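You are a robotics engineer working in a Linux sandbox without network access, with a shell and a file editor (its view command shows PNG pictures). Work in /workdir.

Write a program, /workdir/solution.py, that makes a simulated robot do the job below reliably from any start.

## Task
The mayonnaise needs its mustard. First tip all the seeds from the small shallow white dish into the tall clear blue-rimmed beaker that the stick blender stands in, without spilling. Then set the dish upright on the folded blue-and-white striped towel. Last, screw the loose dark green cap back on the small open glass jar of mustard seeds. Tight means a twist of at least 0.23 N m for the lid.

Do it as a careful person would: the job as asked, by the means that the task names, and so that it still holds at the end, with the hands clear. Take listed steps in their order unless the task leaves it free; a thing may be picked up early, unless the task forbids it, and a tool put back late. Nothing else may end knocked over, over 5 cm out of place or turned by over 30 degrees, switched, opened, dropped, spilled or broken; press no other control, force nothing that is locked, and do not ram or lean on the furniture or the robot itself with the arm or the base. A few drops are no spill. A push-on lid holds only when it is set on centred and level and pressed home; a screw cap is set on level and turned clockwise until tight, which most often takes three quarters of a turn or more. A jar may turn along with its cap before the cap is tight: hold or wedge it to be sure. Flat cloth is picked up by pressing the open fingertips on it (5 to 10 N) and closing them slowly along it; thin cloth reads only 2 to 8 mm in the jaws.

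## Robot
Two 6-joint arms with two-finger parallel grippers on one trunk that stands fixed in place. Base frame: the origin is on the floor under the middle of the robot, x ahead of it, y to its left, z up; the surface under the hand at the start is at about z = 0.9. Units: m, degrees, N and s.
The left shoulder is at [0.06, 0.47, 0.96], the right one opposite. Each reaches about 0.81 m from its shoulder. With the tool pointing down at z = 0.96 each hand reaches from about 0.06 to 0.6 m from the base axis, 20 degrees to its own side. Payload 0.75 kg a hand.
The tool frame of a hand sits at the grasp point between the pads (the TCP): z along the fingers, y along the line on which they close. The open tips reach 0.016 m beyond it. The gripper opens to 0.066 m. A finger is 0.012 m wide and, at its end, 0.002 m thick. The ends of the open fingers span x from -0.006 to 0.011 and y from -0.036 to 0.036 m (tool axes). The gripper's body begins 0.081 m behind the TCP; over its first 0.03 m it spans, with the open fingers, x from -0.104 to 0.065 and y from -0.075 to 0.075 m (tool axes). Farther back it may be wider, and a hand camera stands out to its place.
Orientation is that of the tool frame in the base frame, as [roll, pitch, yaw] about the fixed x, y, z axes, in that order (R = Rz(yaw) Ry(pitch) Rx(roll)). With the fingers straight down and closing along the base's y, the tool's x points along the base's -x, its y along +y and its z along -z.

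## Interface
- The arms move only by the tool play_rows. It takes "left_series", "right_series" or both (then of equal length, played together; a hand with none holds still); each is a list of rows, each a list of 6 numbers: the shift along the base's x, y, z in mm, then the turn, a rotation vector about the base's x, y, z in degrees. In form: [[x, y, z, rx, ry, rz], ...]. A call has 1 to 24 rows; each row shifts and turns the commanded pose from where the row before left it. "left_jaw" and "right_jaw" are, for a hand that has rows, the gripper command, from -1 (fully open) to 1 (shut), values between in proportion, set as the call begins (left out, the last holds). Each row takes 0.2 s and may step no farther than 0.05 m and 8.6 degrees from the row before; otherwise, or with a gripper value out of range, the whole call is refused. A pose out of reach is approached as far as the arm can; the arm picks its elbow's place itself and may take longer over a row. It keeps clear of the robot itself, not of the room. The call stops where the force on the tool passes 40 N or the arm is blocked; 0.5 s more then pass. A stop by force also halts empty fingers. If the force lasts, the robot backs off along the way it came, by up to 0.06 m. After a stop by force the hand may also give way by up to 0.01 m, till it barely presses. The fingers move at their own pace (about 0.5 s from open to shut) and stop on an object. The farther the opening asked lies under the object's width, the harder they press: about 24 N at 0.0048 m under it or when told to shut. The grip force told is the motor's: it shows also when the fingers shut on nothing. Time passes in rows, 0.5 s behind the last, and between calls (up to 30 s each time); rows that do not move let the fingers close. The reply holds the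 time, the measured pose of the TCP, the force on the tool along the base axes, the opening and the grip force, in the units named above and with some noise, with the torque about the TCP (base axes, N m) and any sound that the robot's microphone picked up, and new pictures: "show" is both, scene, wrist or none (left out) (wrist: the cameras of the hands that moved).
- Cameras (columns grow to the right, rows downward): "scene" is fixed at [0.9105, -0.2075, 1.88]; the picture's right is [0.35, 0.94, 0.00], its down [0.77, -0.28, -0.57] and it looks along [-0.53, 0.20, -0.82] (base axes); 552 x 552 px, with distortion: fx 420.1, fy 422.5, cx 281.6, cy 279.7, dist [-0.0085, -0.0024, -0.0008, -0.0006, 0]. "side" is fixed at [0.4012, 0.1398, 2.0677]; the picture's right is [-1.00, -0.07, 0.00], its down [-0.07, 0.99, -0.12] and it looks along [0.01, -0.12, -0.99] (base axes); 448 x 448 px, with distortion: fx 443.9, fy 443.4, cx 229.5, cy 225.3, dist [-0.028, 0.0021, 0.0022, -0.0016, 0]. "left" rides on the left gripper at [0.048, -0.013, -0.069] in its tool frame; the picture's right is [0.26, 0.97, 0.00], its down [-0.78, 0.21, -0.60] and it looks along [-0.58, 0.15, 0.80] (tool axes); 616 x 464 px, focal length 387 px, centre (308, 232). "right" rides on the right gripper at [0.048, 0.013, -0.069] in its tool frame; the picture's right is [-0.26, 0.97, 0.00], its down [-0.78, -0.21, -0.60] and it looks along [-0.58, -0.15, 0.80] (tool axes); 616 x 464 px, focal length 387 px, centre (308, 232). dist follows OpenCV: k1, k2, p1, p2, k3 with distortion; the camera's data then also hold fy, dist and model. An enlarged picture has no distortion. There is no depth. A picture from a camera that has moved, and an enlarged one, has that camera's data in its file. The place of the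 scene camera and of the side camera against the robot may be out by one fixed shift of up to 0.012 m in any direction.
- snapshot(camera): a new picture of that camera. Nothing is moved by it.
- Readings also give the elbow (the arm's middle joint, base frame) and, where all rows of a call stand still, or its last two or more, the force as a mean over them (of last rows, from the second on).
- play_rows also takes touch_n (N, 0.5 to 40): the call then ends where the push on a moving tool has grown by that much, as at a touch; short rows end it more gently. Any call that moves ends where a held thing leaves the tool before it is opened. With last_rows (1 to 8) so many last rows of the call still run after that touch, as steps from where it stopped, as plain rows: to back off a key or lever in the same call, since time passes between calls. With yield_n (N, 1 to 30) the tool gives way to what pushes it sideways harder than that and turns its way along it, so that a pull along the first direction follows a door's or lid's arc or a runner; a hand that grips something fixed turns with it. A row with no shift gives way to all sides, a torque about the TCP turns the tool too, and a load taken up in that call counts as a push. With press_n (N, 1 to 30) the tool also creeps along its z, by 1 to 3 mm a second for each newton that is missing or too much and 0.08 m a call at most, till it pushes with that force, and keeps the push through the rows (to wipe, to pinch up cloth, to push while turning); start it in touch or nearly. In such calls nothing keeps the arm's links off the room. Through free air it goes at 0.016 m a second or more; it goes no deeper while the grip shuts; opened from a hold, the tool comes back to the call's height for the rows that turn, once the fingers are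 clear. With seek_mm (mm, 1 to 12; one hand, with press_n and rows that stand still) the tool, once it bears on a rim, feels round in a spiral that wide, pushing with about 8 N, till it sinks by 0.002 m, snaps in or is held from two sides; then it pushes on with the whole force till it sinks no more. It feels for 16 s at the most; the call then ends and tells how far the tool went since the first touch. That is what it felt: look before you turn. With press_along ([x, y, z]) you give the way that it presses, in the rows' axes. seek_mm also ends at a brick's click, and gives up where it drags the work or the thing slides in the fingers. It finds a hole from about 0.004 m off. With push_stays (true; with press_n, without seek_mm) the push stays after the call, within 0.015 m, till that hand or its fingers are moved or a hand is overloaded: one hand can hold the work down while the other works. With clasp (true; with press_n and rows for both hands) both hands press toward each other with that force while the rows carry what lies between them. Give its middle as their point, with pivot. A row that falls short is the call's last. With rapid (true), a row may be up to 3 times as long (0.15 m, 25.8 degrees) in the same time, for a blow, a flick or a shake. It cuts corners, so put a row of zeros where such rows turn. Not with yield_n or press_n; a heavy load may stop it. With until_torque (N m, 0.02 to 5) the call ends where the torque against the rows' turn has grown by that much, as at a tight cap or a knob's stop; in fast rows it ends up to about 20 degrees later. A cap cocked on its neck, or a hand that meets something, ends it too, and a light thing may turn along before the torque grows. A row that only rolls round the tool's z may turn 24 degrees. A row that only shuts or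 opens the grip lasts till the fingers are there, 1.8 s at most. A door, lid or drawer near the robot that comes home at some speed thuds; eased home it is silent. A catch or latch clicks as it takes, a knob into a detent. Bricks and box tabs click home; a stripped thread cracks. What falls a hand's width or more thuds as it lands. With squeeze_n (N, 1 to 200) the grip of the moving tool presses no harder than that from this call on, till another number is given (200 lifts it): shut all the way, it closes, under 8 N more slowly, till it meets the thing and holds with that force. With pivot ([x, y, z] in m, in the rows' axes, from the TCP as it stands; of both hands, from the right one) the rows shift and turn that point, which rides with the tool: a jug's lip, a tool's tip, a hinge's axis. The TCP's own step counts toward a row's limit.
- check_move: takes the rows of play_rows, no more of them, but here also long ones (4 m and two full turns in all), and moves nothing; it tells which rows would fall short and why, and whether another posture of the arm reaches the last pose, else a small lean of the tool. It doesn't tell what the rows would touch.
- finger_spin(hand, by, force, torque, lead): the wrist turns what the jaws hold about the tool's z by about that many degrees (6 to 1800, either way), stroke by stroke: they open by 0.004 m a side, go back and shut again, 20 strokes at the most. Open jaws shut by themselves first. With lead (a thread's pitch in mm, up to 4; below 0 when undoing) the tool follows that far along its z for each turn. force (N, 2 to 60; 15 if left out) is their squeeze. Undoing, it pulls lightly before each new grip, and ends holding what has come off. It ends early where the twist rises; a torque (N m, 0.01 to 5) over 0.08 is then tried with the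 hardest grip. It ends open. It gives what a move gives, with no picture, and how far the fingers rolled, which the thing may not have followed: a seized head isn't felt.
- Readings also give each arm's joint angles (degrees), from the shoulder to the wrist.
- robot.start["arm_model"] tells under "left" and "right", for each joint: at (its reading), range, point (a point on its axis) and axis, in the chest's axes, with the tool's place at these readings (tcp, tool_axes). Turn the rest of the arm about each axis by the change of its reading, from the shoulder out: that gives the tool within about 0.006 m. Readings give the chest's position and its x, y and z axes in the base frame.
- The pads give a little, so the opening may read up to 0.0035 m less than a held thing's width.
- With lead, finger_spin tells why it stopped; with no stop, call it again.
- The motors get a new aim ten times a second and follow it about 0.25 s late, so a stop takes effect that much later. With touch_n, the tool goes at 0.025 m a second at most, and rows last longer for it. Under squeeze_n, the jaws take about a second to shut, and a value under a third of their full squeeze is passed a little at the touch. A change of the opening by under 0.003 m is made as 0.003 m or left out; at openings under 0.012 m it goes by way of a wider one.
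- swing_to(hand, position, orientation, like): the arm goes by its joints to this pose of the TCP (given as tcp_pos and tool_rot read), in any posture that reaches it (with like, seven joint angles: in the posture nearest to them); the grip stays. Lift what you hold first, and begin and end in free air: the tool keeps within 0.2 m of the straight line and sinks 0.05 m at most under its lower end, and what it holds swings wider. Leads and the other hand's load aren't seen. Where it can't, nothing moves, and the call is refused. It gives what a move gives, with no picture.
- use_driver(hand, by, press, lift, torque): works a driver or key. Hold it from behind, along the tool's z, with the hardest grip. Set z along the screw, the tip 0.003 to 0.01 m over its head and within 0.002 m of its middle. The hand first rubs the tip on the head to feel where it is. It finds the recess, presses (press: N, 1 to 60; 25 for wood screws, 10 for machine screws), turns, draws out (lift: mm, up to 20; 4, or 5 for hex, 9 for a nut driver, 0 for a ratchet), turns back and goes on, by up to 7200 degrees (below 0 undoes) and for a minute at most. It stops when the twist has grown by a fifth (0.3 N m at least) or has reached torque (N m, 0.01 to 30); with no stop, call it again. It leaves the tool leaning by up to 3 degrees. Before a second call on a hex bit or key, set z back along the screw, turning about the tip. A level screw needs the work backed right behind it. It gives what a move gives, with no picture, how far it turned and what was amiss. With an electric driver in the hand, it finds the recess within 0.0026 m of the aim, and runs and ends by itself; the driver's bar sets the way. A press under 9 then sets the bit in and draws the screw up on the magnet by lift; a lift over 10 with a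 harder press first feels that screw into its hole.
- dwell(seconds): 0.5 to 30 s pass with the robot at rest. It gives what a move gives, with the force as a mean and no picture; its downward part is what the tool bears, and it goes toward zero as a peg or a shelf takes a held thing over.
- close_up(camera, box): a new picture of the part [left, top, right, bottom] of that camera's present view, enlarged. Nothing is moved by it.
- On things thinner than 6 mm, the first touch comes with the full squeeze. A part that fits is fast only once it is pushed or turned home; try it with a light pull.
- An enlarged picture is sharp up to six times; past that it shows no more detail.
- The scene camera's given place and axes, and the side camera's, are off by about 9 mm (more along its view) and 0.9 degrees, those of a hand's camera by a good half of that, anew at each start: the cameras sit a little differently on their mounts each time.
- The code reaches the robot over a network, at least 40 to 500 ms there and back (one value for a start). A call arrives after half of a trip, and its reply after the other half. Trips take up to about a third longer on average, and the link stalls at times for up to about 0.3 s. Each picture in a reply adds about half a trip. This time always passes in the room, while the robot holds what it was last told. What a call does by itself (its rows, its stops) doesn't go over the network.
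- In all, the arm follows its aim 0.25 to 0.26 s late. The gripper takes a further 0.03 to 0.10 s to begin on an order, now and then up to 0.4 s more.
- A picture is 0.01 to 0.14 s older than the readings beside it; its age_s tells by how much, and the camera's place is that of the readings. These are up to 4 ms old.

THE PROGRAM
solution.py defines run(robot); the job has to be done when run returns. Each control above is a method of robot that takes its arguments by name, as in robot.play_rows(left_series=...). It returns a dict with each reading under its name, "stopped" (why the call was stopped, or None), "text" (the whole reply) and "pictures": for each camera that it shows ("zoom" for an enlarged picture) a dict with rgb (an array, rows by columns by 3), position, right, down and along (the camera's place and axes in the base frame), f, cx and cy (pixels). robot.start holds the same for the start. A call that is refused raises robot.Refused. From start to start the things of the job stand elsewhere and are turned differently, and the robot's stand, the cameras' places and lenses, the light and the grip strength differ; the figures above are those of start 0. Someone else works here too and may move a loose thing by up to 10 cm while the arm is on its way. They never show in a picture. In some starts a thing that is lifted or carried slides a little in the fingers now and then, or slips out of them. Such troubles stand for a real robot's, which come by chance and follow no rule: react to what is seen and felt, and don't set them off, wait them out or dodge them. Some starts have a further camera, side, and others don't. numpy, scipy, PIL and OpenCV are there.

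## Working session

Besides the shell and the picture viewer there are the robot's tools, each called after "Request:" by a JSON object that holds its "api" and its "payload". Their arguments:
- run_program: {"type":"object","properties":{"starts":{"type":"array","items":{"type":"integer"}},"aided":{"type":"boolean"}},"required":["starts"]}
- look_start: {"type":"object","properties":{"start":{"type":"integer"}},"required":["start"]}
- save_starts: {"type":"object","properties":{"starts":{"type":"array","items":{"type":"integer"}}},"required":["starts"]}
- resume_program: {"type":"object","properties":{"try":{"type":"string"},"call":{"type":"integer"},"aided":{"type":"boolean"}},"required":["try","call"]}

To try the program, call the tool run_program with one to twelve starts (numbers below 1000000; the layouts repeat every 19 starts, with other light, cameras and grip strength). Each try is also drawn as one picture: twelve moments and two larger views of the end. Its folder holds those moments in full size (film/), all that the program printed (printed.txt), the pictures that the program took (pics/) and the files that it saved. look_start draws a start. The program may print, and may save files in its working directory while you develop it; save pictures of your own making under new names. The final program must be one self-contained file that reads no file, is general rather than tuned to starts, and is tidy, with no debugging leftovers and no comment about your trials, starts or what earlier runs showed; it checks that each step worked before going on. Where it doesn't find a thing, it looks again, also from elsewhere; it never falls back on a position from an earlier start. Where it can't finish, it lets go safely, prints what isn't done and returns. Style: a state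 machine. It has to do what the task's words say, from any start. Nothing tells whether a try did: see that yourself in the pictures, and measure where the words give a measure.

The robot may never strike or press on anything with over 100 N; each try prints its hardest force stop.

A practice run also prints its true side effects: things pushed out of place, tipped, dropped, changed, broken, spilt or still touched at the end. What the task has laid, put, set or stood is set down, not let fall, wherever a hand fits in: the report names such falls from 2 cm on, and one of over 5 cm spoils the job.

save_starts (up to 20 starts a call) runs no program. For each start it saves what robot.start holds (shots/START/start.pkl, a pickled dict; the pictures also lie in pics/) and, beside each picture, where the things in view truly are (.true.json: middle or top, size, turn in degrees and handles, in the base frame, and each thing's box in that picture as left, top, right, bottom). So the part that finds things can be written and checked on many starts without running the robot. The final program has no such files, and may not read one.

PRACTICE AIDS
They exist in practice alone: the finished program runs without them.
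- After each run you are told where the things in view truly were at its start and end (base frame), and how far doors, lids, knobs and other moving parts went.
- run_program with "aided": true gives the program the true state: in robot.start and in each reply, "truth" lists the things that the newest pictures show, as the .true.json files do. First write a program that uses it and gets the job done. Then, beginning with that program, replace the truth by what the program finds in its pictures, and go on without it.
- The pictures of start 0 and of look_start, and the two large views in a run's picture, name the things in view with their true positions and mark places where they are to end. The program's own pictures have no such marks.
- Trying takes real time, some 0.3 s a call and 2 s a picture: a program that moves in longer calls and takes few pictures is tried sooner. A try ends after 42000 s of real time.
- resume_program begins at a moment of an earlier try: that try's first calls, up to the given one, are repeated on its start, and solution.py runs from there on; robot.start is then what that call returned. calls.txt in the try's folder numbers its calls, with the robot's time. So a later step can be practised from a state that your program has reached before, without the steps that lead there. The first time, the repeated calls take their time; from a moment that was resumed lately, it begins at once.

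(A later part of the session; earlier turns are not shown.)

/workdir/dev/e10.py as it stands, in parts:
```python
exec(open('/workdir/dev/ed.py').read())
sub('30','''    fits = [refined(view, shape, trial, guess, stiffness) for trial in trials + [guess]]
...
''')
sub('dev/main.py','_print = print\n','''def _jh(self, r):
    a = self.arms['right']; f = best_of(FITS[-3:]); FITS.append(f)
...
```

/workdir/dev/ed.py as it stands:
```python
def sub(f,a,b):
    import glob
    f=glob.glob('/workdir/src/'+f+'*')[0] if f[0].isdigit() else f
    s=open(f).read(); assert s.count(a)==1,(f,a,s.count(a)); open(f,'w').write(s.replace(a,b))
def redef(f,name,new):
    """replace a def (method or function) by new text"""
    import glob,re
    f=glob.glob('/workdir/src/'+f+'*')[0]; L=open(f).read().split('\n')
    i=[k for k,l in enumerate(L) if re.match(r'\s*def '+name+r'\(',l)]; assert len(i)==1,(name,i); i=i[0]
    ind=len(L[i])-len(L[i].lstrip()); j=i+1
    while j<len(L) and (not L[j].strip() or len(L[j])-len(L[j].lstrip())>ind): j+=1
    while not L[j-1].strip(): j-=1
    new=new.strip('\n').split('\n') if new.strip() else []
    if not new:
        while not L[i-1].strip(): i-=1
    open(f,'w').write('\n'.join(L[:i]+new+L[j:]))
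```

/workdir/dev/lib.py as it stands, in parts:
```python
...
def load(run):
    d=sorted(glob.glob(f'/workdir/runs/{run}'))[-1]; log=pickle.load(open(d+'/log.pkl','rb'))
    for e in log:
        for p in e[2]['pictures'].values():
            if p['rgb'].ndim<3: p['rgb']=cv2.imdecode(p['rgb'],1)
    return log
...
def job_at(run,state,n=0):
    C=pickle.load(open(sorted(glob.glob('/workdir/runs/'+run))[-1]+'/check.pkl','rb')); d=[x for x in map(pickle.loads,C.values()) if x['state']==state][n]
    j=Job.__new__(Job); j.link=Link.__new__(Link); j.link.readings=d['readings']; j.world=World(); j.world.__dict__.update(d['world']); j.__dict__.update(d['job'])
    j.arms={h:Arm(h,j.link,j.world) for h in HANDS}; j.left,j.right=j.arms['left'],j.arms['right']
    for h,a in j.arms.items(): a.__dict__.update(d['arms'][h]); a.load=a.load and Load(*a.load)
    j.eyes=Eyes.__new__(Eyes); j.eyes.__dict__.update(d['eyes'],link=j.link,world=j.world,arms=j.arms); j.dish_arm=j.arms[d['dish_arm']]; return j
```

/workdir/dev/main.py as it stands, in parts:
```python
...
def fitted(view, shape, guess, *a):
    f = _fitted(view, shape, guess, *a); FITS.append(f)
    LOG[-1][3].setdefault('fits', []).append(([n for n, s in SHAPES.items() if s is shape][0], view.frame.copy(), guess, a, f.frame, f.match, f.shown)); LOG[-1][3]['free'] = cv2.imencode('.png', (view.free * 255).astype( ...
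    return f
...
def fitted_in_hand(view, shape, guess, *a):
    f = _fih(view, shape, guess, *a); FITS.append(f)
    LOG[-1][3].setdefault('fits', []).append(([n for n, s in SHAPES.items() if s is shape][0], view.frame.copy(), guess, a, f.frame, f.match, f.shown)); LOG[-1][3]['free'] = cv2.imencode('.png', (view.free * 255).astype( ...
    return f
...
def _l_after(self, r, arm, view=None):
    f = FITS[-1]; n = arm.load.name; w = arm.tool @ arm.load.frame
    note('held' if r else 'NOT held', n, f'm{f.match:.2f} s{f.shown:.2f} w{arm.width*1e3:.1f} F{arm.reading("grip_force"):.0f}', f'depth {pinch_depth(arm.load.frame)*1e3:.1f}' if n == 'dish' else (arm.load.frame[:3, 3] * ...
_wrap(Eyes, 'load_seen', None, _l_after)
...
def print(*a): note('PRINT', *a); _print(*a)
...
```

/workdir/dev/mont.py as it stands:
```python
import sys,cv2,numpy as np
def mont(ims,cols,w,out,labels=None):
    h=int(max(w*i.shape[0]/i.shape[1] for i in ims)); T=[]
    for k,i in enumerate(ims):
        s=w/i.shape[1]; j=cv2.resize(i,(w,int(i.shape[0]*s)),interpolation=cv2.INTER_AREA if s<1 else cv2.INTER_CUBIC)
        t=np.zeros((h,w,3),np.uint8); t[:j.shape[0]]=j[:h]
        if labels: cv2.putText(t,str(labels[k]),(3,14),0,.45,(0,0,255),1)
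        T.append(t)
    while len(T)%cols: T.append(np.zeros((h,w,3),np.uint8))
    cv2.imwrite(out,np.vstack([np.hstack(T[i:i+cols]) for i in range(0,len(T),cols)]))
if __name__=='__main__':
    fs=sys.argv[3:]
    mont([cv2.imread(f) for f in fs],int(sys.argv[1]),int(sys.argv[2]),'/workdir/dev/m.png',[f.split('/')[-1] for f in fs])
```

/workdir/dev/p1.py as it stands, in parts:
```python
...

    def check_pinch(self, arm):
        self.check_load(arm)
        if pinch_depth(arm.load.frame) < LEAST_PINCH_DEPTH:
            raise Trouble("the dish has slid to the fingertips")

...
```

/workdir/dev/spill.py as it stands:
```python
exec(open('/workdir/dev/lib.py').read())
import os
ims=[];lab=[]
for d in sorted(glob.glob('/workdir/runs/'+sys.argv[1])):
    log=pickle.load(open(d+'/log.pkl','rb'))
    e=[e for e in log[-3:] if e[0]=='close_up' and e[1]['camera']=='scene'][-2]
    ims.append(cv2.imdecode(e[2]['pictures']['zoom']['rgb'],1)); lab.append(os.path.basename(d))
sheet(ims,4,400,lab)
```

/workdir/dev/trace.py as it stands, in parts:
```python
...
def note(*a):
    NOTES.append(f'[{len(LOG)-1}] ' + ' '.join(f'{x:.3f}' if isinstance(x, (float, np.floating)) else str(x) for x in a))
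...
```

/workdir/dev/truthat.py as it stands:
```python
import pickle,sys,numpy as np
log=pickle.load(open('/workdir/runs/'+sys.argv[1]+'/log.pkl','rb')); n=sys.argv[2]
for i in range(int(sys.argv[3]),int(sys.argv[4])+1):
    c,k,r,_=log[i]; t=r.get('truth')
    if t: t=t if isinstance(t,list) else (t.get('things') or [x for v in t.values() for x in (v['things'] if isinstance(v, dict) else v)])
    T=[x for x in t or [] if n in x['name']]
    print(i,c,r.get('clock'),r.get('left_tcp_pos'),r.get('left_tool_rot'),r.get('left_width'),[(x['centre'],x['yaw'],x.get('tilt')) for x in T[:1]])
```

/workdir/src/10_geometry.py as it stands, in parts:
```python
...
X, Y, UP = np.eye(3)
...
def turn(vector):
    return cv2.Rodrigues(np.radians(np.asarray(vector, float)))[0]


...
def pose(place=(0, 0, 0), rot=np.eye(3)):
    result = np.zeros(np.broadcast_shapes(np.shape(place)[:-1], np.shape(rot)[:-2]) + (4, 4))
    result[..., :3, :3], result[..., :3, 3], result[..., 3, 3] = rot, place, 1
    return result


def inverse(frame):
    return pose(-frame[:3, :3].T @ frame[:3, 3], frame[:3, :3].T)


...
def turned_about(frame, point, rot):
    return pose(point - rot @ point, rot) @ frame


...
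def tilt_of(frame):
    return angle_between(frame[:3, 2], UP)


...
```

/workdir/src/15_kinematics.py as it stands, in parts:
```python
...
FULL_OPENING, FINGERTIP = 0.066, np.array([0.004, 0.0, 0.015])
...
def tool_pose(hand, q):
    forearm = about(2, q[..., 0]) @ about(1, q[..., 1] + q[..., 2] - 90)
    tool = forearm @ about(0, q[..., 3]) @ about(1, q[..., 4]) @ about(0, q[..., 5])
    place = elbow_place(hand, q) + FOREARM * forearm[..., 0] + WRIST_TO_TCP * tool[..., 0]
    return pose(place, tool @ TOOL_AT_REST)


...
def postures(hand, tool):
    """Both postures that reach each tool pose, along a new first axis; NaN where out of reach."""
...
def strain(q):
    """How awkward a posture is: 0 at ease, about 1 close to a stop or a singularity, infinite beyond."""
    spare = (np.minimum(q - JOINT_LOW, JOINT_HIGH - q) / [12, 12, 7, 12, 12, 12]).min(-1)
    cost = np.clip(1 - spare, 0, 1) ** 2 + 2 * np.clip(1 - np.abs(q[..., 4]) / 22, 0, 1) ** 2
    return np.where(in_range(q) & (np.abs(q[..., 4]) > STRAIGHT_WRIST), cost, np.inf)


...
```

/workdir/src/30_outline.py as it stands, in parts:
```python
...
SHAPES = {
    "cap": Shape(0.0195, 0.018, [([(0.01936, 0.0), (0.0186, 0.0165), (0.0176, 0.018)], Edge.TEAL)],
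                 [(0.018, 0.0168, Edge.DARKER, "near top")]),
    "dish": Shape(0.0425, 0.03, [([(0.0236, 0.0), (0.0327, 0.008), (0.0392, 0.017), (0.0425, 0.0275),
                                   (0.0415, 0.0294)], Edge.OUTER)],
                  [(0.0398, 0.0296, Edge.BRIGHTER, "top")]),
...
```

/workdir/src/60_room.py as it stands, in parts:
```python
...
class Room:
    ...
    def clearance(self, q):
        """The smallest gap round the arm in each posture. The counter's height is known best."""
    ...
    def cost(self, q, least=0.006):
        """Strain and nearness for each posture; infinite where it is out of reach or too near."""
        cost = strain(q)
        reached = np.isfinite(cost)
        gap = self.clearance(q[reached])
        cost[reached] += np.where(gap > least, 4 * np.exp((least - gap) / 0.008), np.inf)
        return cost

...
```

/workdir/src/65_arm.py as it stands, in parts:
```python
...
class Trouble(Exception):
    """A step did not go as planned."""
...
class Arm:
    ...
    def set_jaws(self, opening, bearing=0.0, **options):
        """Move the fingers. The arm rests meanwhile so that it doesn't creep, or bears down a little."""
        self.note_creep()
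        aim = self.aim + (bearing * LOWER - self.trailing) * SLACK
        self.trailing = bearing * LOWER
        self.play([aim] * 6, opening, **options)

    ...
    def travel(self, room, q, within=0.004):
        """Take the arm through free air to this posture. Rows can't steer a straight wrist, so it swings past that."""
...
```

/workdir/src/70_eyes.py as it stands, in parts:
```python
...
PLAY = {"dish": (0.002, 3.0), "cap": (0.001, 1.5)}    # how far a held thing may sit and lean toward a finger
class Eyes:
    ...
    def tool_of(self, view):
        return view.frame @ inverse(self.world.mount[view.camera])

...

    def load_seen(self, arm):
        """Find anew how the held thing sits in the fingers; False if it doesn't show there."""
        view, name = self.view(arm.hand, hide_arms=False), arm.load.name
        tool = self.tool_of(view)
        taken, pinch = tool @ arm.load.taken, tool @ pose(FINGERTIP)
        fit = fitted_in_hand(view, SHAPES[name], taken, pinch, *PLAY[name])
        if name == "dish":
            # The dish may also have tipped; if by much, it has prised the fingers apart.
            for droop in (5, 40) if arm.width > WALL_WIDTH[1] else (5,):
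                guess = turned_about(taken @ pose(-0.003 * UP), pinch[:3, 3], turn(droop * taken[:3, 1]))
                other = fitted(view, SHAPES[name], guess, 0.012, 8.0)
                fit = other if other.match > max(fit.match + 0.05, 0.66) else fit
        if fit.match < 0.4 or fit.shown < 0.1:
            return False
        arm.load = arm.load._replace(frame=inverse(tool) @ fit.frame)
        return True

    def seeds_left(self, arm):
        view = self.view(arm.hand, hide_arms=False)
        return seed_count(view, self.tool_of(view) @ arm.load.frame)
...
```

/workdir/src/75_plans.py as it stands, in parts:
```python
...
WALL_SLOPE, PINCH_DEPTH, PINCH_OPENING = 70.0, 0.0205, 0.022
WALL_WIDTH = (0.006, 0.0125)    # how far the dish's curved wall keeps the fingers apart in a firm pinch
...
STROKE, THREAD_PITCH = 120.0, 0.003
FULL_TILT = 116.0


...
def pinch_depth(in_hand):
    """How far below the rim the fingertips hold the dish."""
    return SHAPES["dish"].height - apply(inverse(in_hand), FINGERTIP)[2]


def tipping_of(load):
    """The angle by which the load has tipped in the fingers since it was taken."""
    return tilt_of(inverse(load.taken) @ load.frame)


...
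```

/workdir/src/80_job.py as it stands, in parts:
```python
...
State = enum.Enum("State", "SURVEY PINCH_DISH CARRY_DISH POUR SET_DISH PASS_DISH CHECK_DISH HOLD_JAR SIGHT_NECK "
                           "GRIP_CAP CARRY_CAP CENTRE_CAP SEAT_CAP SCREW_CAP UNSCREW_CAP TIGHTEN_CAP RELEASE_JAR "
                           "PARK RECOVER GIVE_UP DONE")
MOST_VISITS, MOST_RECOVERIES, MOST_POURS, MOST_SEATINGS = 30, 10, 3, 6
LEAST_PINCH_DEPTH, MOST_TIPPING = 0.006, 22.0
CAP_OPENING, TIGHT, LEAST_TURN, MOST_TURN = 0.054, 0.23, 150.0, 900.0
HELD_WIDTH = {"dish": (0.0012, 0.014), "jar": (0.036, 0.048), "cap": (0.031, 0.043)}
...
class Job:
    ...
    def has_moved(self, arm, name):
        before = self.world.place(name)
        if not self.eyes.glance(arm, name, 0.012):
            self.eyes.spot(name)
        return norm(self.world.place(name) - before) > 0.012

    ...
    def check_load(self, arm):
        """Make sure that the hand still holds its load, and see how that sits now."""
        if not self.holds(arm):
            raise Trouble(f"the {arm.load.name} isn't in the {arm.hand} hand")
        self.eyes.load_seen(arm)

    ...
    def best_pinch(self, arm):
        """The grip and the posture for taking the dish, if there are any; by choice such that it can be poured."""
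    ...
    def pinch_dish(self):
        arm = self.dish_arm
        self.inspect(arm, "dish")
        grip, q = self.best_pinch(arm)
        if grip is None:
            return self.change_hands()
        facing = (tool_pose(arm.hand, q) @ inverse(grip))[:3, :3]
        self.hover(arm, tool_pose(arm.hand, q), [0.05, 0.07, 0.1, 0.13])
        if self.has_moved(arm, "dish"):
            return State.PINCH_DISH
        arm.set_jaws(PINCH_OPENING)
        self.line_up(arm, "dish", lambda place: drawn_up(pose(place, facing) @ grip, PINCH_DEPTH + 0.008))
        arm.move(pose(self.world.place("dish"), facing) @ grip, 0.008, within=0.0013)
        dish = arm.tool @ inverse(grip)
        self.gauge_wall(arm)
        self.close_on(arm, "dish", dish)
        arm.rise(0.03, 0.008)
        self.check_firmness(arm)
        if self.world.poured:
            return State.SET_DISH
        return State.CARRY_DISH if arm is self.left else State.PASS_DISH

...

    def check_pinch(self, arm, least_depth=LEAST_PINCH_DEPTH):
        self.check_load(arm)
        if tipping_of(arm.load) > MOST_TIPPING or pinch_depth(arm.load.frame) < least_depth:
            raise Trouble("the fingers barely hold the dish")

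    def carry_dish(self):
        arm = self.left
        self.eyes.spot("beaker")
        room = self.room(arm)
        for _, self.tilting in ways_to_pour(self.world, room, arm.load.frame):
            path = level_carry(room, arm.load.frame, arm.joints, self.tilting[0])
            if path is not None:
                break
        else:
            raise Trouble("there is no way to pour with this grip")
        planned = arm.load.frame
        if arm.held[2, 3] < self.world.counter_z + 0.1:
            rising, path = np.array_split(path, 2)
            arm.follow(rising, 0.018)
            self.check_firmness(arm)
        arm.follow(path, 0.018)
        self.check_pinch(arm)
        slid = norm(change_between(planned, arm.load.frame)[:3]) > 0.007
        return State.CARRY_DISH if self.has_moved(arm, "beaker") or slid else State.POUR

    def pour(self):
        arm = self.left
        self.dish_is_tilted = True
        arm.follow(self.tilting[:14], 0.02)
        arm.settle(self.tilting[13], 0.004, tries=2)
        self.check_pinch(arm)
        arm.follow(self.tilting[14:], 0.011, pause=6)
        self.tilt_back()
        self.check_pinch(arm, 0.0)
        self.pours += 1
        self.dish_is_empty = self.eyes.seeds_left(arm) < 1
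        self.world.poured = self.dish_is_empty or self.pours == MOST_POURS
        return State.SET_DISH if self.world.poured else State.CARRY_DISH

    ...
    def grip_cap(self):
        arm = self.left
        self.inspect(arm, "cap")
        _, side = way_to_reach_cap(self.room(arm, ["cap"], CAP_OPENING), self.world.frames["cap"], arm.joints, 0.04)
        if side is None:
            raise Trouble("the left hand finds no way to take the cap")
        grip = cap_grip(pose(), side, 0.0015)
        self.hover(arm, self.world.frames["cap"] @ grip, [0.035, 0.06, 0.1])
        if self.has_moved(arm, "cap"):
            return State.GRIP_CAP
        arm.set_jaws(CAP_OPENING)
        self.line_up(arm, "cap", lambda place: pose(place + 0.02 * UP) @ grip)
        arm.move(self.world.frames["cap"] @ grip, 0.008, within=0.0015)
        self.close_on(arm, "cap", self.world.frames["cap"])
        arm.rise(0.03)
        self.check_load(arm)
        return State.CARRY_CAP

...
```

Request:
{"api": "run_program", "payload": {"starts": [46,40,39,3,16,0], "aided": true}}

```text
start 46: the program ran to its end; ended at 426 s after 184 calls; force stops 0; side effects: none; picture: runs/028_start46/film.png
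truly, at the start (base frame, m): dish of mustard seeds middle [0.493, 0.084, 0.915], turned 0.0 degrees; blending beaker middle [0.643, 0.228, 0.977], turned -90.0 degrees; folded tea towel middle [0.375, -0.107, 0.908], turned 155.0 degrees; mustard seed jar middle [0.337, 0.128, 0.95], turned 21.0 degrees; lid middle [0.42, 0.2, 0.909], turned -90.0 degrees; double base unit drawer middle [0.478, -0.337, 0.778], slid to 0.0 (shut 0.0, open 0.475); top drawer middle [0.479, 0.315, 0.78], slid to 0.0 (shut 0.0, open 0.475)
truly, at the end (base frame, m): dish of mustard seeds middle [0.453, 0.079, 0.915], turned 12.0 degrees; blending beaker middle [0.643, 0.228, 0.977], turned -90.0 degrees; folded tea towel middle [0.375, -0.107, 0.908], turned 155.0 degrees; mustard seed jar middle [0.337, 0.128, 0.95], turned 21.0 degrees; lid middle [0.42, 0.2, 0.909], turned -90.0 degrees; double base unit drawer middle [0.478, -0.337, 0.778], slid to 0.0 (shut 0.0, open 0.475)
truly, parts that move: double base unit drawer slides from 0 (shut) to 475 (open) mm: 0 at the start, 0 to 0 on the way, 0 at the end; top drawer slides from 0 (shut) to 475 (open) mm: 0 at the start, 0 to 0 on the way, 0 at the end; blender turbo key slides from 0 (shut) to 2 (open) mm: -0 at the start, -0 to -0 on the way, -0 at the end; blender on key slides from 0 (shut) to 2 (open) mm: -0 at the start, -0 to -0 on the way, -0 at the end; speed dial turns from 0 (shut) to 160 (open) degrees: 0 at the start, 0 to 0 on the way, 0 at the end; socket switch turns from -9 (shut) to 9 (open) degrees: 9 at the start, 9 to 9 on the way, 9 at the end; second drawer slides from 0 (shut) to 475 (open) mm: 0 at the start, 0 to 0 on the way, 0 at the end
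PINCH_DISH: the left hand has no room to come down
PINCH_DISH: the left hand has no room to come down
PINCH_DISH: the left hand has no room to come down
PINCH_DISH: the left hand has no room to come down
PINCH_DISH: the left hand has no room to come down
PINCH_DISH: the left hand has no room to come down
PINCH_DISH: the left hand has no room to come down
PINCH_DISH: the left hand has no room to come down
PINCH_DISH: the left hand has no room to come down
PINCH_DISH: the left hand has no room to come down
PINCH_DISH: the left hand has no room to come down
Not done: tipping all the seeds into the beaker.
Not done: setting the dish on the towel.
Not done: screwing the cap tight.

start 40: the program ran to its end; ended at 1030 s after 527 calls; force stops 0; side effects: none; picture: runs/028_start40/film.png
truly, at the start (base frame, m): dish of mustard seeds middle [0.464, 0.113, 0.915], turned -144.0 degrees; blending beaker middle [0.643, 0.278, 0.977], turned -90.0 degrees; folded tea towel middle [0.41, -0.136, 0.908], turned -145.0 degrees; mustard seed jar middle [0.338, 0.052, 0.95], turned 164.0 degrees; lid middle [0.42, 0.25, 0.909], turned -90.0 degrees; top drawer middle [0.479, 0.365, 0.78], slid to 0.0 (shut 0.0, open 0.475); blender turbo key middle [0.695, 0.296, 1.203], slid to -0.0 (shut 0.0, open 0.002); blender shaft middle [0.67, 0.287, 1.0], turned -70.0 degrees; blender on key middle [0.701, 0.298, 1.227], slid to -0.0 (shut 0.0, open 0.002); pestle middle [0.63, -0.62, 0.919], turned -10.0 degrees; stick blender middle [0.719, 0.304, 1.171], turned -70.0 degrees
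truly, at the end (base frame, m): dish of mustard seeds middle [0.415, -0.136, 0.932], turned 119.0 degrees; blending beaker middle [0.643, 0.278, 0.977], turned -90.0 degrees; folded tea towel middle [0.41, -0.134, 0.908], turned -144.0 degrees; mustard seed jar middle [0.338, 0.052, 0.95], turned 164.0 degrees; lid middle [0.42, 0.25, 0.909], turned -90.0 degrees; blender turbo key middle [0.696, 0.296, 1.203], slid to -0.0 (shut 0.0, open 0.002); top drawer middle [0.479, 0.365, 0.78], slid to 0.0 (shut 0.0, open 0.475); pestle middle [0.63, -0.62, 0.919], turned -10.0 degrees; blender on key middle [0.701, 0.298, 1.227], slid to -0.0 (shut 0.0, open 0.002)
truly, parts that move: top drawer slides from 0 (shut) to 475 (open) mm: 0 at the start, 0 to 0 on the way, 0 at the end; blender turbo key slides from 0 (shut) to 2 (open) mm: -0 at the start, -0 to -0 on the way, -0 at the end; blender on key slides from 0 (shut) to 2 (open) mm: -0 at the start, -0 to -0 on the way, -0 at the end; speed dial turns from 0 (shut) to 160 (open) degrees: 0 at the start, 0 to 0 on the way, 0 at the end; socket switch turns from -9 (shut) to 9 (open) degrees: 9 at the start, 9 to 9 on the way, 9 at the end; second drawer slides from 0 (shut) to 475 (open) mm: 0 at the start, 0 to 0 on the way, 0 at the end; double base unit drawer slides from 0 (shut) to 475 (open) mm: 0 at the start, 0 to 0 on the way, 0 at the end; kitchen scale tare button slides from 0 (shut) to 2 (open) mm: -0 at the start, -0 to -0 on the way, -0 at the end
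CARRY_DISH: the dish has slipped in the fingers
RECOVER: the left arm didn't get there: stopped in row 11 (left hand): the held thing left the tool; the commanded pose is now the measured one
PINCH_DISH: the left arm didn't get there: stopped in row 6 (left hand): the held thing left the tool; the commanded pose is now the measured one
Done: tipping all the seeds into the beaker.
Done: setting the dish on the towel.
Not done: screwing the cap tight.

start 39: the program ran to its end; ended at 806 s after 425 calls; force stops 0; side effects: none; picture: runs/028_start39/film.png
truly, at the start (base frame, m): dish of mustard seeds middle [0.455, 0.104, 0.915], turned 178.0 degrees; blending beaker middle [0.643, 0.228, 0.977], turned -90.0 degrees; folded tea towel middle [0.482, -0.12, 0.908], turned -8.0 degrees; mustard seed jar middle [0.288, 0.015, 0.95], turned -153.0 degrees; lid middle [0.42, 0.2, 0.909], turned -90.0 degrees; double base unit drawer middle [0.478, -0.337, 0.778], slid to 0.0 (shut 0.0, open 0.475); top drawer middle [0.479, 0.315, 0.78], slid to 0.0 (shut 0.0, open 0.475)
truly, at the end (base frame, m): dish of mustard seeds middle [0.483, -0.115, 0.932], turned 63.0 degrees; blending beaker middle [0.643, 0.228, 0.977], turned -90.0 degrees; folded tea towel middle [0.482, -0.12, 0.908], turned -8.0 degrees; mustard seed jar middle [0.288, 0.015, 0.95], turned -153.0 degrees; lid middle [0.42, 0.2, 0.909], turned -90.0 degrees; double base unit drawer middle [0.478, -0.337, 0.778], slid to 0.0 (shut 0.0, open 0.475)
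truly, parts that move: double base unit drawer slides from 0 (shut) to 475 (open) mm: 0 at the start, 0 to 0 on the way, 0 at the end; top drawer slides from 0 (shut) to 475 (open) mm: 0 at the start, 0 to 0 on the way, 0 at the end; blender turbo key slides from 0 (shut) to 2 (open) mm: -0 at the start, -0 to -0 on the way, -0 at the end; blender on key slides from 0 (shut) to 2 (open) mm: -0 at the start, -0 to -0 on the way, -0 at the end; speed dial turns from 0 (shut) to 160 (open) degrees: 0 at the start, 0 to 0 on the way, 0 at the end; socket switch turns from -9 (shut) to 9 (open) degrees: 9 at the start, 9 to 9 on the way, 9 at the end; second drawer slides from 0 (shut) to 475 (open) mm: 0 at the start, 0 to 0 on the way, 0 at the end
Done: tipping all the seeds into the beaker.
Done: setting the dish on the towel.
Not done: screwing the cap tight.

start 3: the program ran to its end; ended at 928 s after 504 calls; force stops 0; side effects: none; picture: runs/028_start3/film.png
truly, at the start (base frame, m): dish of mustard seeds middle [0.478, 0.094, 0.915], turned -9.0 degrees; blending beaker middle [0.643, 0.278, 0.977], turned -90.0 degrees; folded tea towel middle [0.337, -0.087, 0.908], turned 43.0 degrees; mustard seed jar middle [0.334, 0.106, 0.95], turned 172.0 degrees; lid middle [0.42, 0.25, 0.909], turned -90.0 degrees; top drawer middle [0.479, 0.365, 0.78], slid to 0.0 (shut 0.0, open 0.475); blender turbo key middle [0.695, 0.296, 1.203], slid to -0.0 (shut 0.0, open 0.002); blender shaft middle [0.67, 0.287, 1.0], turned -70.0 degrees; blender on key middle [0.701, 0.298, 1.227], slid to -0.0 (shut 0.0, open 0.002); stick blender middle [0.719, 0.304, 1.171], turned -70.0 degrees; pestle middle [0.63, -0.62, 0.919], turned -10.0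 degrees
truly, at the end (base frame, m): dish of mustard seeds middle [0.339, -0.085, 0.932], turned -120.0 degrees; blending beaker middle [0.643, 0.278, 0.977], turned -90.0 degrees; folded tea towel middle [0.337, -0.087, 0.908], turned 43.0 degrees; mustard seed jar middle [0.334, 0.106, 0.95], turned 172.0 degrees; lid middle [0.42, 0.25, 0.909], turned -90.0 degrees; top drawer middle [0.479, 0.365, 0.78], slid to 0.0 (shut 0.0, open 0.475); pestle middle [0.63, -0.62, 0.919], turned -10.0 degrees; blender turbo key middle [0.695, 0.296, 1.203], slid to -0.0 (shut 0.0, open 0.002)
truly, parts that move: top drawer slides from 0 (shut) to 475 (open) mm: 0 at the start, 0 to 0 on the way, 0 at the end; blender turbo key slides from 0 (shut) to 2 (open) mm: -0 at the start, -0 to -0 on the way, -0 at the end; blender on key slides from 0 (shut) to 2 (open) mm: -0 at the start, -0 to -0 on the way, -0 at the end; speed dial turns from 0 (shut) to 160 (open) degrees: 0 at the start, 0 to 0 on the way, 0 at the end; socket switch turns from -9 (shut) to 9 (open) degrees: 9 at the start, 9 to 9 on the way, 9 at the end; second drawer slides from 0 (shut) to 475 (open) mm: 0 at the start, 0 to 0 on the way, 0 at the end; double base unit drawer slides from 0 (shut) to 475 (open) mm: 0 at the start, 0 to 0 on the way, 0 at the end
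CARRY_DISH: the fingers barely hold the dish
CARRY_DISH: the dish has slipped in the fingers
Done: tipping all the seeds into the beaker.
Done: setting the dish on the towel.
Not done: screwing the cap tight.

start 16: the program ran to its end; ended at 1224 s after 635 calls; force stops 0; side effects: spilled 3 ml or g; something was spilt; picture: runs/028_start16/film.png
truly, at the start (base frame, m): dish of mustard seeds middle [0.5, 0.07, 0.915], turned -90.0 degrees; blending beaker middle [0.643, 0.228, 0.977], turned -90.0 degrees; folded tea towel middle [0.333, -0.101, 0.908], turned 21.0 degrees; mustard seed jar middle [0.318, 0.101, 0.95], turned 132.0 degrees; lid middle [0.42, 0.2, 0.909], turned -90.0 degrees; double base unit drawer middle [0.478, -0.337, 0.778], slid to 0.0 (shut 0.0, open 0.475); top drawer middle [0.479, 0.315, 0.78], slid to 0.0 (shut 0.0, open 0.475)
truly, at the end (base frame, m): dish of mustard seeds middle [0.335, -0.106, 0.932], turned -160.0 degrees; blending beaker middle [0.643, 0.228, 0.977], turned -90.0 degrees; folded tea towel middle [0.333, -0.101, 0.908], turned 21.0 degrees; mustard seed jar middle [0.318, 0.101, 0.95], turned 132.0 degrees; lid middle [0.42, 0.2, 0.909], turned -90.0 degrees; double base unit drawer middle [0.478, -0.337, 0.778], slid to 0.0 (shut 0.0, open 0.475)
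truly, parts that move: double base unit drawer slides from 0 (shut) to 475 (open) mm: 0 at the start, 0 to 0 on the way, 0 at the end; top drawer slides from 0 (shut) to 475 (open) mm: 0 at the start, 0 to 0 on the way, 0 at the end; blender turbo key slides from 0 (shut) to 2 (open) mm: -0 at the start, -0 to -0 on the way, -0 at the end; blender on key slides from 0 (shut) to 2 (open) mm: -0 at the start, -0 to -0 on the way, -0 at the end; speed dial turns from 0 (shut) to 160 (open) degrees: 0 at the start, 0 to 0 on the way, 0 at the end; socket switch turns from -9 (shut) to 9 (open) degrees: 9 at the start, 9 to 9 on the way, 9 at the end; second drawer slides from 0 (shut) to 475 (open) mm: 0 at the start, 0 to 0 on the way, 0 at the end
PINCH_DISH: the left arm didn't get there: stopped in row 6 (left hand): the held thing left the tool; the commanded pose is now the measured one
CARRY_DISH: the dish has slipped in the fingers
RECOVER: the left arm didn't get there: stopped in row 4 (left hand): the held thing left the tool; the commanded pose is now the measured one
PINCH_DISH: the dish has slipped in the fingers
CARRY_DISH: the dish has slipped in the fingers
RECOVER: the left arm didn't get there: stopped in row 16 (left hand): the held thing left the tool; the commanded pose is now the measured one
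POUR: the left arm didn't get there: stopped in row 22 (left hand): the held thing left the tool; the commanded pose is now the measured one
Done: tipping all the seeds into the beaker.
Done: setting the dish on the towel.
Not done: screwing the cap tight.

start 0: the program ran to its end; ended at 796 s after 465 calls; force stops 0; side effects: none; picture: runs/028_start0/film.png
truly, at the start (base frame, m): dish of mustard seeds middle [0.485, 0.097, 0.915], turned 118.0 degrees; blending beaker middle [0.643, 0.228, 0.977], turned -90.0 degrees; folded tea towel middle [0.444, -0.195, 0.908], turned 80.0 degrees; mustard seed jar middle [0.314, 0.012, 0.95], turned 101.0 degrees; lid middle [0.42, 0.2, 0.909], turned -90.0 degrees; double base unit drawer middle [0.478, -0.337, 0.778], slid to 0.0 (shut 0.0, open 0.475); top drawer middle [0.479, 0.315, 0.78], slid to 0.0 (shut 0.0, open 0.475)
truly, at the end (base frame, m): dish of mustard seeds middle [0.45, -0.193, 0.932], turned 88.0 degrees; blending beaker middle [0.643, 0.228, 0.977], turned -90.0 degrees; folded tea towel middle [0.444, -0.195, 0.908], turned 80.0 degrees; mustard seed jar middle [0.314, 0.012, 0.95], turned 101.0 degrees; lid middle [0.42, 0.2, 0.909], turned -90.0 degrees; double base unit drawer middle [0.478, -0.337, 0.778], slid to 0.0 (shut 0.0, open 0.475)
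truly, parts that move: double base unit drawer slides from 0 (shut) to 475 (open) mm: 0 at the start, 0 to 0 on the way, 0 at the end; top drawer slides from 0 (shut) to 475 (open) mm: 0 at the start, 0 to 0 on the way, 0 at the end; blender turbo key slides from 0 (shut) to 2 (open) mm: -0 at the start, -0 to -0 on the way, -0 at the end; blender on key slides from 0 (shut) to 2 (open) mm: -0 at the start, -0 to -0 on the way, -0 at the end; speed dial turns from 0 (shut) to 160 (open) degrees: 0 at the start, 0 to 0 on the way, 0 at the end; socket switch turns from -9 (shut) to 9 (open) degrees: 9 at the start, 9 to 9 on the way, 9 at the end
CARRY_DISH: the fingers barely hold the dish
RECOVER: the left arm didn't get there: stopped in row 12 (left hand): the held thing left the tool; the commanded pose is now the measured one
Done: tipping all the seeds into the beaker.
Done: setting the dish on the towel.
Not done: screwing the cap tight.
```

```bash
cd /workdir; for s in 16 3 0 40; do echo == $s; grep -a "held dish\|PRINT" runs/028_start$s/notes.txt | grep -a -B2 -A1 "PRINT [A-Z_]*:" | grep -av "Done\|Not done" | sed 's/\[0[^]]*\] tilt/tilt/; s/the left arm didn.t get there: //' | cut -c1-110; done 2>&1 | head -70; python dev/spill.py '028*'
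```

```text
== 16
[56] held dish m0.80 s0.63 w7.6 F15 depth 12.9 tilt 9 | [0.57, 0.191, 1.1] yaw -38 tilt 9
[61] held dish m0.92 s0.61 w7.6 F16 depth 11.1 tilt 5 | [0.487, 0.105, 0.958] yaw -59 tilt 2
[86] PRINT PINCH_DISH: stopped in row 6 (left hand): the held thing left the tool; the commanded pose is now t
[113] held dish m0.91 s0.68 w9.7 F14 depth 15.1 tilt 5 | [0.484, 0.109, 0.934] yaw -44 tilt 5
[117] held dish m0.96 s0.54 w16.2 F14 depth 9.8 tilt 54 | [0.463, 0.114, 1.065] yaw -69 tilt 55
[117] PRINT CARRY_DISH: the dish has slipped in the fingers
[119] held dish m0.97 s0.54 w16.2 F14 depth 9.8 tilt 54 | [0.463, 0.114, 1.066] yaw -69 tilt 55
[121] held dish m0.99 s0.54 w16.2 F14 depth 9.7 tilt 56 | [0.441, 0.108, 0.976] yaw -85 tilt 57
[126] PRINT RECOVER: stopped in row 4 (left hand): the held thing left the tool; the commanded pose is now the
[154] held dish m0.77 s0.60 w7.0 F13 depth 6.7 tilt 13 | [0.479, 0.071, 0.941] yaw -58 tilt 5
[154] PRINT PINCH_DISH: the dish has slipped in the fingers
[156] held dish m0.78 s0.58 w7.0 F12 depth 6.9 tilt 14 | [0.479, 0.071, 0.942] yaw -58 tilt 5
--
[498] held dish m0.91 s0.64 w9.7 F13 depth 14.3 tilt 4 | [0.467, 0.068, 0.938] yaw 125 tilt 5
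[502] held dish m0.97 s0.57 w15.9 F12 depth 10.6 tilt 48 | [0.445, 0.064, 1.081] yaw 130 tilt 49
[502] PRINT CARRY_DISH: the dish has slipped in the fingers
[504] held dish m0.94 s0.57 w15.9 F12 depth 10.6 tilt 48 | [0.445, 0.064, 1.083] yaw 130 tilt 49
[506] held dish m0.99 s0.57 w15.9 F12 depth 10.7 tilt 49 | [0.428, 0.066, 0.976] yaw 109 tilt 50
[511] PRINT RECOVER: stopped in row 16 (left hand): the held thing left the tool; the commanded pose is now th
[513] held dish m0.88 s0.54 w2.7 F10 depth 13.0 tilt 2 | [0.45, 0.052, 0.917] yaw 130 tilt 5
--
[561] NOT held dish m0.55 s0.61 w16.5 F14 depth 19.9 tilt 0 | [0.545, 0.179, 1.056] yaw -133 tilt 67
[567] NOT held dish m0.53 s0.58 w16.5 F13 depth 19.9 tilt 52 | [0.577, 0.138, 1.104] yaw 82 tilt 111
[570] PRINT POUR: stopped in row 22 (left hand): the held thing left the tool; the commanded pose is now the m
[599] held dish m0.93 s0.56 w10.5 F12 depth 17.2 tilt 4 | [0.508, 0.173, 0.937] yaw -135 tilt 2
== 3
[276] held dish m0.84 s0.46 w3.8 F11 depth 16.2 tilt 16 | [0.562, 0.239, 1.088] yaw 170 tilt 9
[283] held dish m0.81 s0.48 w3.8 F12 depth -1.4 tilt 14 | [0.565, 0.239, 1.093] yaw 160 tilt 8
[283] PRINT CARRY_DISH: the fingers barely hold the dish
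[285] held dish m0.71 s0.48 w3.8 F11 depth 1.5 tilt 11 | [0.565, 0.239, 1.093] yaw 160 tilt 8
--
[430] held dish m0.93 s0.43 w10.1 F11 depth 15.9 tilt 4 | [0.444, 0.096, 0.941] yaw -132 tilt 5
[434] held dish m0.94 s0.59 w15.4 F12 depth 13.1 tilt 40 | [0.44, 0.112, 1.083] yaw -135 tilt 41
[434] PRINT CARRY_DISH: the dish has slipped in the fingers
[436] held dish m0.94 s0.58 w15.4 F12 depth 13.1 tilt 40 | [0.44, 0.113, 1.083] yaw -135 tilt 41
== 0
[213] held dish m0.86 s0.39 w10.3 F12 depth 15.4 tilt 2 | [0.458, 0.112, 1.1] yaw -66 tilt 1
[215] held dish m0.96 s0.58 w15.9 F12 depth 11.6 tilt 43 | [0.558, 0.183, 1.067] yaw -39 tilt 44
[215] PRINT CARRY_DISH: the fingers barely hold the dish
[217] held dish m0.93 s0.61 w15.9 F12 depth 11.7 tilt 43 | [0.559, 0.183, 1.067] yaw -39 tilt 44
[219] held dish m0.98 s0.60 w15.9 F12 depth 11.7 tilt 41 | [0.459, 0.093, 0.967] yaw -46 tilt 42
[224] PRINT RECOVER: stopped in row 12 (left hand): the held thing left the tool; the commanded pose is now th
[226] held dish m0.83 s0.24 w4.1 F4 depth 17.2 tilt 2 | [0.479, 0.103, 0.919] yaw -30 tilt 11
== 40
[142] held dish m0.94 s0.60 w10.1 F16 depth 18.5 tilt 1 | [0.441, 0.11, 0.939] yaw -87 tilt 2
[146] held dish m0.98 s0.60 w16.4 F13 depth 10.8 tilt 49 | [0.48, 0.181, 1.076] yaw -65 tilt 49
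[146] PRINT CARRY_DISH: the dish has slipped in the fingers
[148] held dish m0.98 s0.61 w16.4 F13 depth 11.0 tilt 49 | [0.48, 0.182, 1.076] yaw -65 tilt 49
[150] held dish m0.92 s0.64 w16.0 F10 depth 21.1 tilt 58 | [0.449, 0.153, 0.975] yaw -75 tilt 41
[153] PRINT RECOVER: stopped in row 11 (left hand): the held thing left the tool; the commanded pose is now th
[177] held dish m0.98 s0.60 w10.1 F16 depth 18.1 tilt 7 | [0.449, 0.124, 0.934] yaw -91 tilt 8
--
[183] held dish m0.79 s0.61 w9.4 F13 depth 18.0 tilt 4 | [0.58, 0.352, 1.098] yaw -68 tilt 2
[188] held dish m0.97 s0.62 w9.4 F13 depth 16.3 tilt 2 | [0.446, 0.126, 0.957] yaw -99 tilt 1
[209] PRINT PINCH_DISH: stopped in row 6 (left hand): the held thing left the tool; the commanded pose is now 
[233] held dish m0.97 s0.59 w9.4 F16 depth 16.5 tilt 1 | [0.431, 0.13, 0.936] yaw -115 tilt 2
```

View /workdir/dev/m.png

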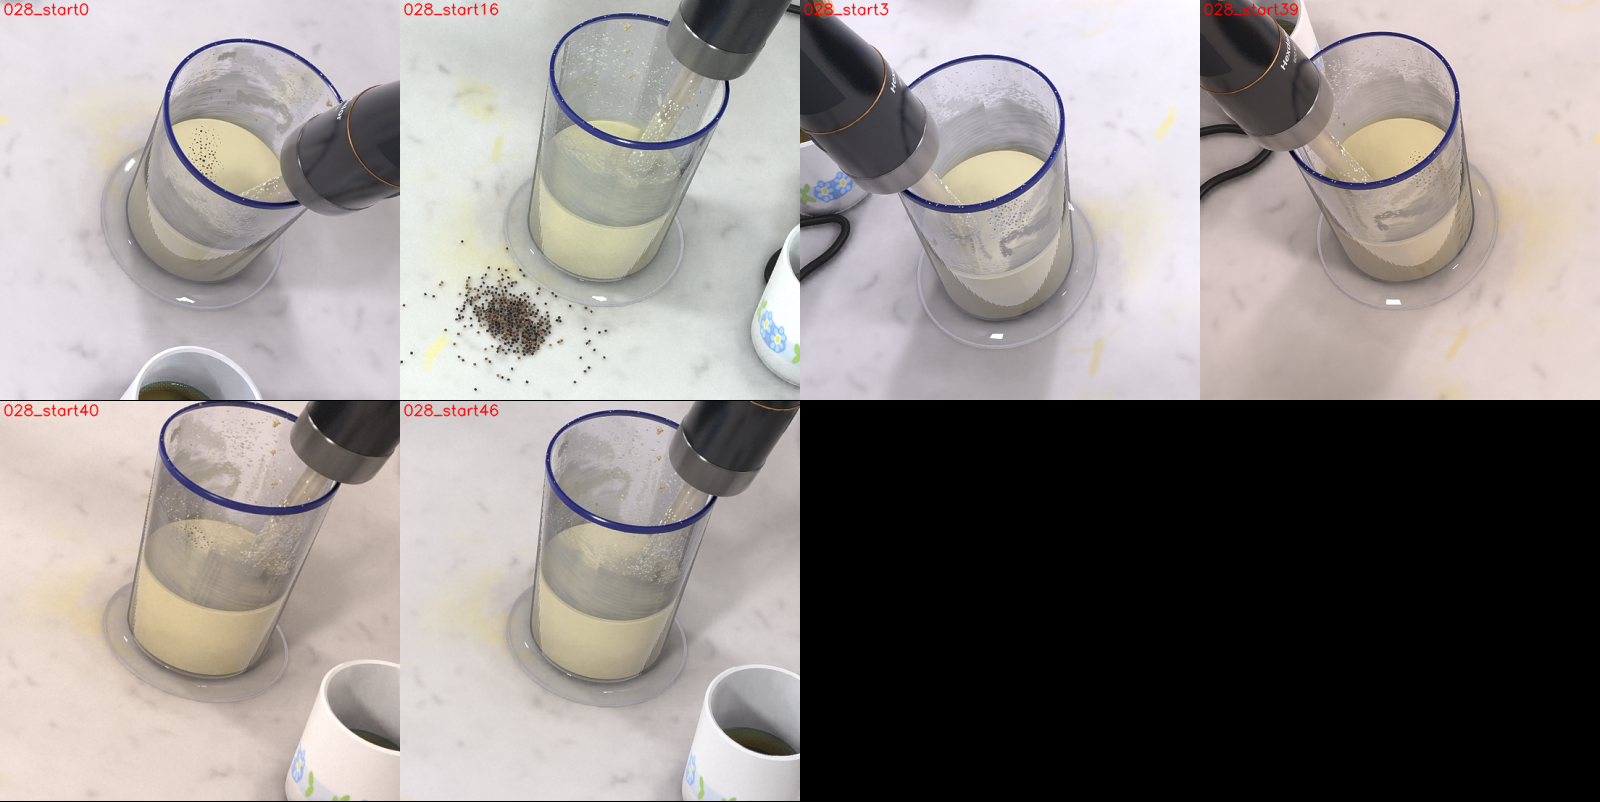

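```bash
cd /workdir && python dev/truthat.py 028_start16 dish 545 572 | grep play | cut -c1-140;  python dev/truthat.py 028_start16 dish 119 129 | grep play | cut -c1-140; python dev/truthat.py 028_start40 dish 149 156 | grep play | cut -c1-140
```

```text
545 play_rows 1042.4 [0.5149, 0.1967, 1.1081] [-159.8, -28.5, -87.7] 0.0165 [([0.53, 0.187, 1.062], -157.0, 67)]
550 play_rows 1049.9 [0.5777, 0.1846, 1.1395] [136.2, -53.7, -30.9] 0.0165 [([0.575, 0.146, 1.111], 81.0, 110)]
551 play_rows 1051.9 [0.5725, 0.1824, 1.1386] [134.8, -54.1, -31.4] 0.0165 [([0.569, 0.144, 1.111], 80.0, 110)]
553 play_rows 1059.5 [0.6078, 0.2305, 1.1601] [77.7, -26.3, 12.6] 0.0165 [([0.6, 0.185, 1.168], 70.0, 150)]
554 play_rows 1062.9 [0.6181, 0.2458, 1.1537] [68.6, -14.9, 15.3] 0.0165 [([0.611, 0.203, 1.172], 69.0, 156)]
555 play_rows 1068.5 [0.5087, 0.1891, 1.094] [-163.7, -27.7, -87.7] 0.0165 [([0.519, 0.184, 1.046], -135.0, 71)]
560 play_rows 1075.2 [0.5288, 0.1832, 1.1031] [-157.5, -32.8, -73.1] 0.0165 [([0.545, 0.179, 1.056], -133.0, 67)]
565 play_rows 1082.7 [0.5803, 0.1779, 1.1348] [133.0, -55.5, -17.5] 0.0165 [([0.583, 0.141, 1.104], 83.0, 111)]
566 play_rows 1084.6 [0.5754, 0.1756, 1.1346] [132.1, -56.7, -19.7] 0.0165 [([0.577, 0.138, 1.105], 82.0, 111)]
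568 play_rows 1092.1 [0.6048, 0.2294, 1.1594] [78.2, -25.3, 14.4] 0.0165 [([0.591, 0.184, 1.163], 60.0, 151)]
569 play_rows 1095.6 [0.6188, 0.246, 1.1561] [69.3, -12.3, 14.2] 0.0165 [([0.603, 0.203, 1.173], 56.0, 157)]
570 play_rows 1101.2 [0.5215, 0.1784, 1.0909] [-161.0, -31.4, -72.3] 0.0 [([0.515, 0.168, 0.915], -139.0, 0)]
571 play_rows 1102.8 [0.5215, 0.1785, 1.0909] [-161.0, -31.4, -72.2] 0.0 [([0.515, 0.168, 0.915], -139.0, 0)]
572 play_rows 1104.3 [0.5317, 0.1824, 1.0949] [-158.3, -32.5, -72.7] 0.0 [([0.515, 0.168, 0.915], -139.0, 0)]
120 play_rows 213.6 [0.4393, 0.1353, 1.0191] [-157.2, -33.0, -154.3] 0.0162 [([0.441, 0.108, 0.976], -85.0, 57)]
122 play_rows 218.0 [0.4729, 0.1023, 0.9757] [-157.7, -33.2, -153.8] 0.0162 [([0.476, 0.073, 0.935], -83.0, 52)]
123 play_rows 219.8 [0.4714, 0.1012, 0.9685] [-158.7, -33.5, -153.5] 0.0154 [([0.478, 0.068, 0.93], -78.0, 43)]
124 play_rows 221.5 [0.4724, 0.1008, 0.971] [-158.7, -33.4, -153.3] 0.0154 [([0.479, 0.067, 0.933], -77.0, 43)]
125 play_rows 223.5 [0.4728, 0.1006, 0.9701] [-158.5, -33.2, -153.3] 0.0157 [([0.48, 0.067, 0.932], -77.0, 43)]
126 play_rows 225.7 [0.4681, 0.1051, 0.9656] [-158.2, -33.3, -153.4] 0.0 [([0.475, 0.068, 0.915], -63.0, 0)]
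127 play_rows 227.2 [0.4681, 0.1052, 0.9657] [-158.2, -33.3, -153.4] 0.0 [([0.475, 0.068, 0.915], -63.0, 0)]
128 play_rows 229.8 [0.4678, 0.1054, 0.9643] [-158.2, -33.3, -153.4] 0.02 [([0.475, 0.068, 0.915], -63.0, 0)]
129 play_rows 231.8 [0.4606, 0.1128, 0.9869] [-159.0, -33.8, -153.1] 0.02 [([0.475, 0.068, 0.915], -63.0, 0)]
149 play_rows 278.0 [0.4338, 0.1741, 1.0137] [160.0, -36.6, 16.8] 0.016 [([0.449, 0.153, 0.975], -75.0, 41)]
151 play_rows 282.2 [0.4401, 0.1358, 0.9706] [160.1, -36.5, 16.4] 0.0152 [([0.456, 0.113, 0.933], -76.0, 36)]
152 play_rows 284.2 [0.4404, 0.1351, 0.971] [160.2, -36.7, 15.9] 0.0156 [([0.456, 0.112, 0.934], -76.0, 36)]
153 play_rows 287.5 [0.4358, 0.1566, 0.9436] [160.0, -36.2, 15.7] 0.0 [([0.454, 0.118, 0.915], -85.0, 0)]
154 play_rows 289.1 [0.4368, 0.1572, 0.9448] [159.9, -36.6, 15.9] 0.0 [([0.454, 0.118, 0.915], -85.0, 0)]
155 play_rows 291.1 [0.4371, 0.1575, 0.945] [159.9, -36.7, 16.0] 0.0199 [([0.455, 0.116, 0.915], -85.0, 0)]
156 play_rows 293.1 [0.435, 0.1681, 0.9721] [160.4, -36.6, 15.7] 0.0199 [([0.455, 0.116, 0.915], -85.0, 0)]
```

```bash
cd /workdir && python - <<'E'
exec(open('dev/ed.py').read())
redef('70','load_seen','''
    def load_seen(self, arm):
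        """Find anew how the held thing sits in the fingers, if it shows there."""
        view, name = self.view(arm.hand, hide_arms=False), arm.load.name
        tool = self.tool_of(view)
        taken, pinch = tool @ arm.load.taken, tool @ pose(FINGERTIP)
        fit = fitted_in_hand(view, SHAPES[name], taken, pinch, *PLAY[name])
        frame = fit.frame if fit.match > 0.4 and fit.shown > 0.1 else tool @ arm.load.frame
        if name == "dish":
            # The dish may also have tipped. If it has prised the fingers apart, it has tipped far.
            for tipping in (5, 62, 45) if arm.width > WALL_WIDTH[1] else (5,):
                guess = turned_about(taken @ pose(-0.003 * UP), pinch[:3, 3], turn(tipping * taken[:3, 1]))
                other = fitted(view, SHAPES[name], guess, 0.012, 8.0)
                if other.match > max(fit.match + 0.05, 0.66):
                    fit, frame = other, other.frame
            if arm.width > WALL_WIDTH[1] and tilt_of(inverse(taken) @ frame) < MOST_TIPPING:
                frame = guess
        arm.load = arm.load._replace(frame=inverse(tool) @ frame)
''')
sub('75','''FULL_TILT = 116.0
''','''FULL_TILT, MOST_TIPPING = 116.0, 22.0
''')
redef('75','pinch_depth','')
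sub('80','LEAST_PINCH_DEPTH, MOST_TIPPING = 0.006, 22.0\n','')
sub('80','def check_pinch(self, arm, least_depth=LEAST_PINCH_DEPTH):','def check_pinch(self, arm):')
sub('80',' or pinch_depth(arm.load.frame) < least_depth:',':')
s=open('src/80_job.py').read().replace('check_pinch(arm, 0.0)','check_pinch(arm)'); open('src/80_job.py','w').write(s)
redef('80','hover','''
    def hover(self, arm, tool, heights, enough=0.012):
        """Go to the lowest of these heights over the pose that leaves enough room, or else to the clearest."""
        room = self.room(arm)
        q = postures(arm.hand, pose(np.outer(heights, UP)) @ tool)[0]
        q = q[np.isfinite(room.cost(q, 0.003))]
        if not len(q):
            raise Trouble(f"the {arm.hand} hand has no room to come down")
        arm.travel(room, q[np.minimum(room.clearance(q), enough).argmax()])
''')
sub('80','''        self.hover(arm, tool_pose(arm.hand, q), [0.05, 0.07, 0.1, 0.13])
        if self.has_moved(arm, "dish"):
            return State.PINCH_DISH
        arm.set_jaws(PINCH_OPENING)
''','''        arm.set_jaws(PINCH_OPENING)
        self.hover(arm, tool_pose(arm.hand, q), [0.05, 0.07, 0.1, 0.13])
        if self.has_moved(arm, "dish"):
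            return State.PINCH_DISH
''')
sub('80','''        self.hover(arm, self.world.frames["cap"] @ grip, [0.035, 0.06, 0.1])
        if self.has_moved(arm, "cap"):
            return State.GRIP_CAP
        arm.set_jaws(CAP_OPENING)
''','''        arm.set_jaws(CAP_OPENING)
        self.hover(arm, self.world.frames["cap"] @ grip, [0.035, 0.06, 0.1])
        if self.has_moved(arm, "cap"):
            return State.GRIP_CAP
''')
sub('dev/main.py',"note('held' if r else 'NOT held', n,","note('held', n,")
sub('dev/main.py',"f'depth {pinch_depth(arm.load.frame)*1e3:.1f}'","f'tip {tipping_of(arm.load):.0f}'")
E
grep -n "load_seen" src/*.py; python - <<'E' 2>&1 | tail
exec(open('/workdir/dev/lib.py').read())
j=job_at('028_start46','PINCH_DISH',-1); a=j.left
g,q=j.best_pinch(a); print(q)
for w in (.066,.022):
    room=j.room(a,width=w); qq=postures('left',pose(np.outer([.05,.07,.1,.13],UP))@tool_pose('left',q))[0]; print(room.clearance(qq),strain(qq))
E
```

```text
src/70_eyes.py:116:    def load_seen(self, arm):
src/80_job.py:116:        self.eyes.load_seen(arm)
src/80_job.py:600:        self.eyes.load_seen(arm)
[-61.3043  43.2207  58.7986  38.0108  90.2377  38.259 ]
[0.008  0.0084 0.019  0.0393] [0.6092    inf    inf    inf]
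[0.0223 0.024  0.0384 0.0581] [0.6092    inf    inf    inf]
```

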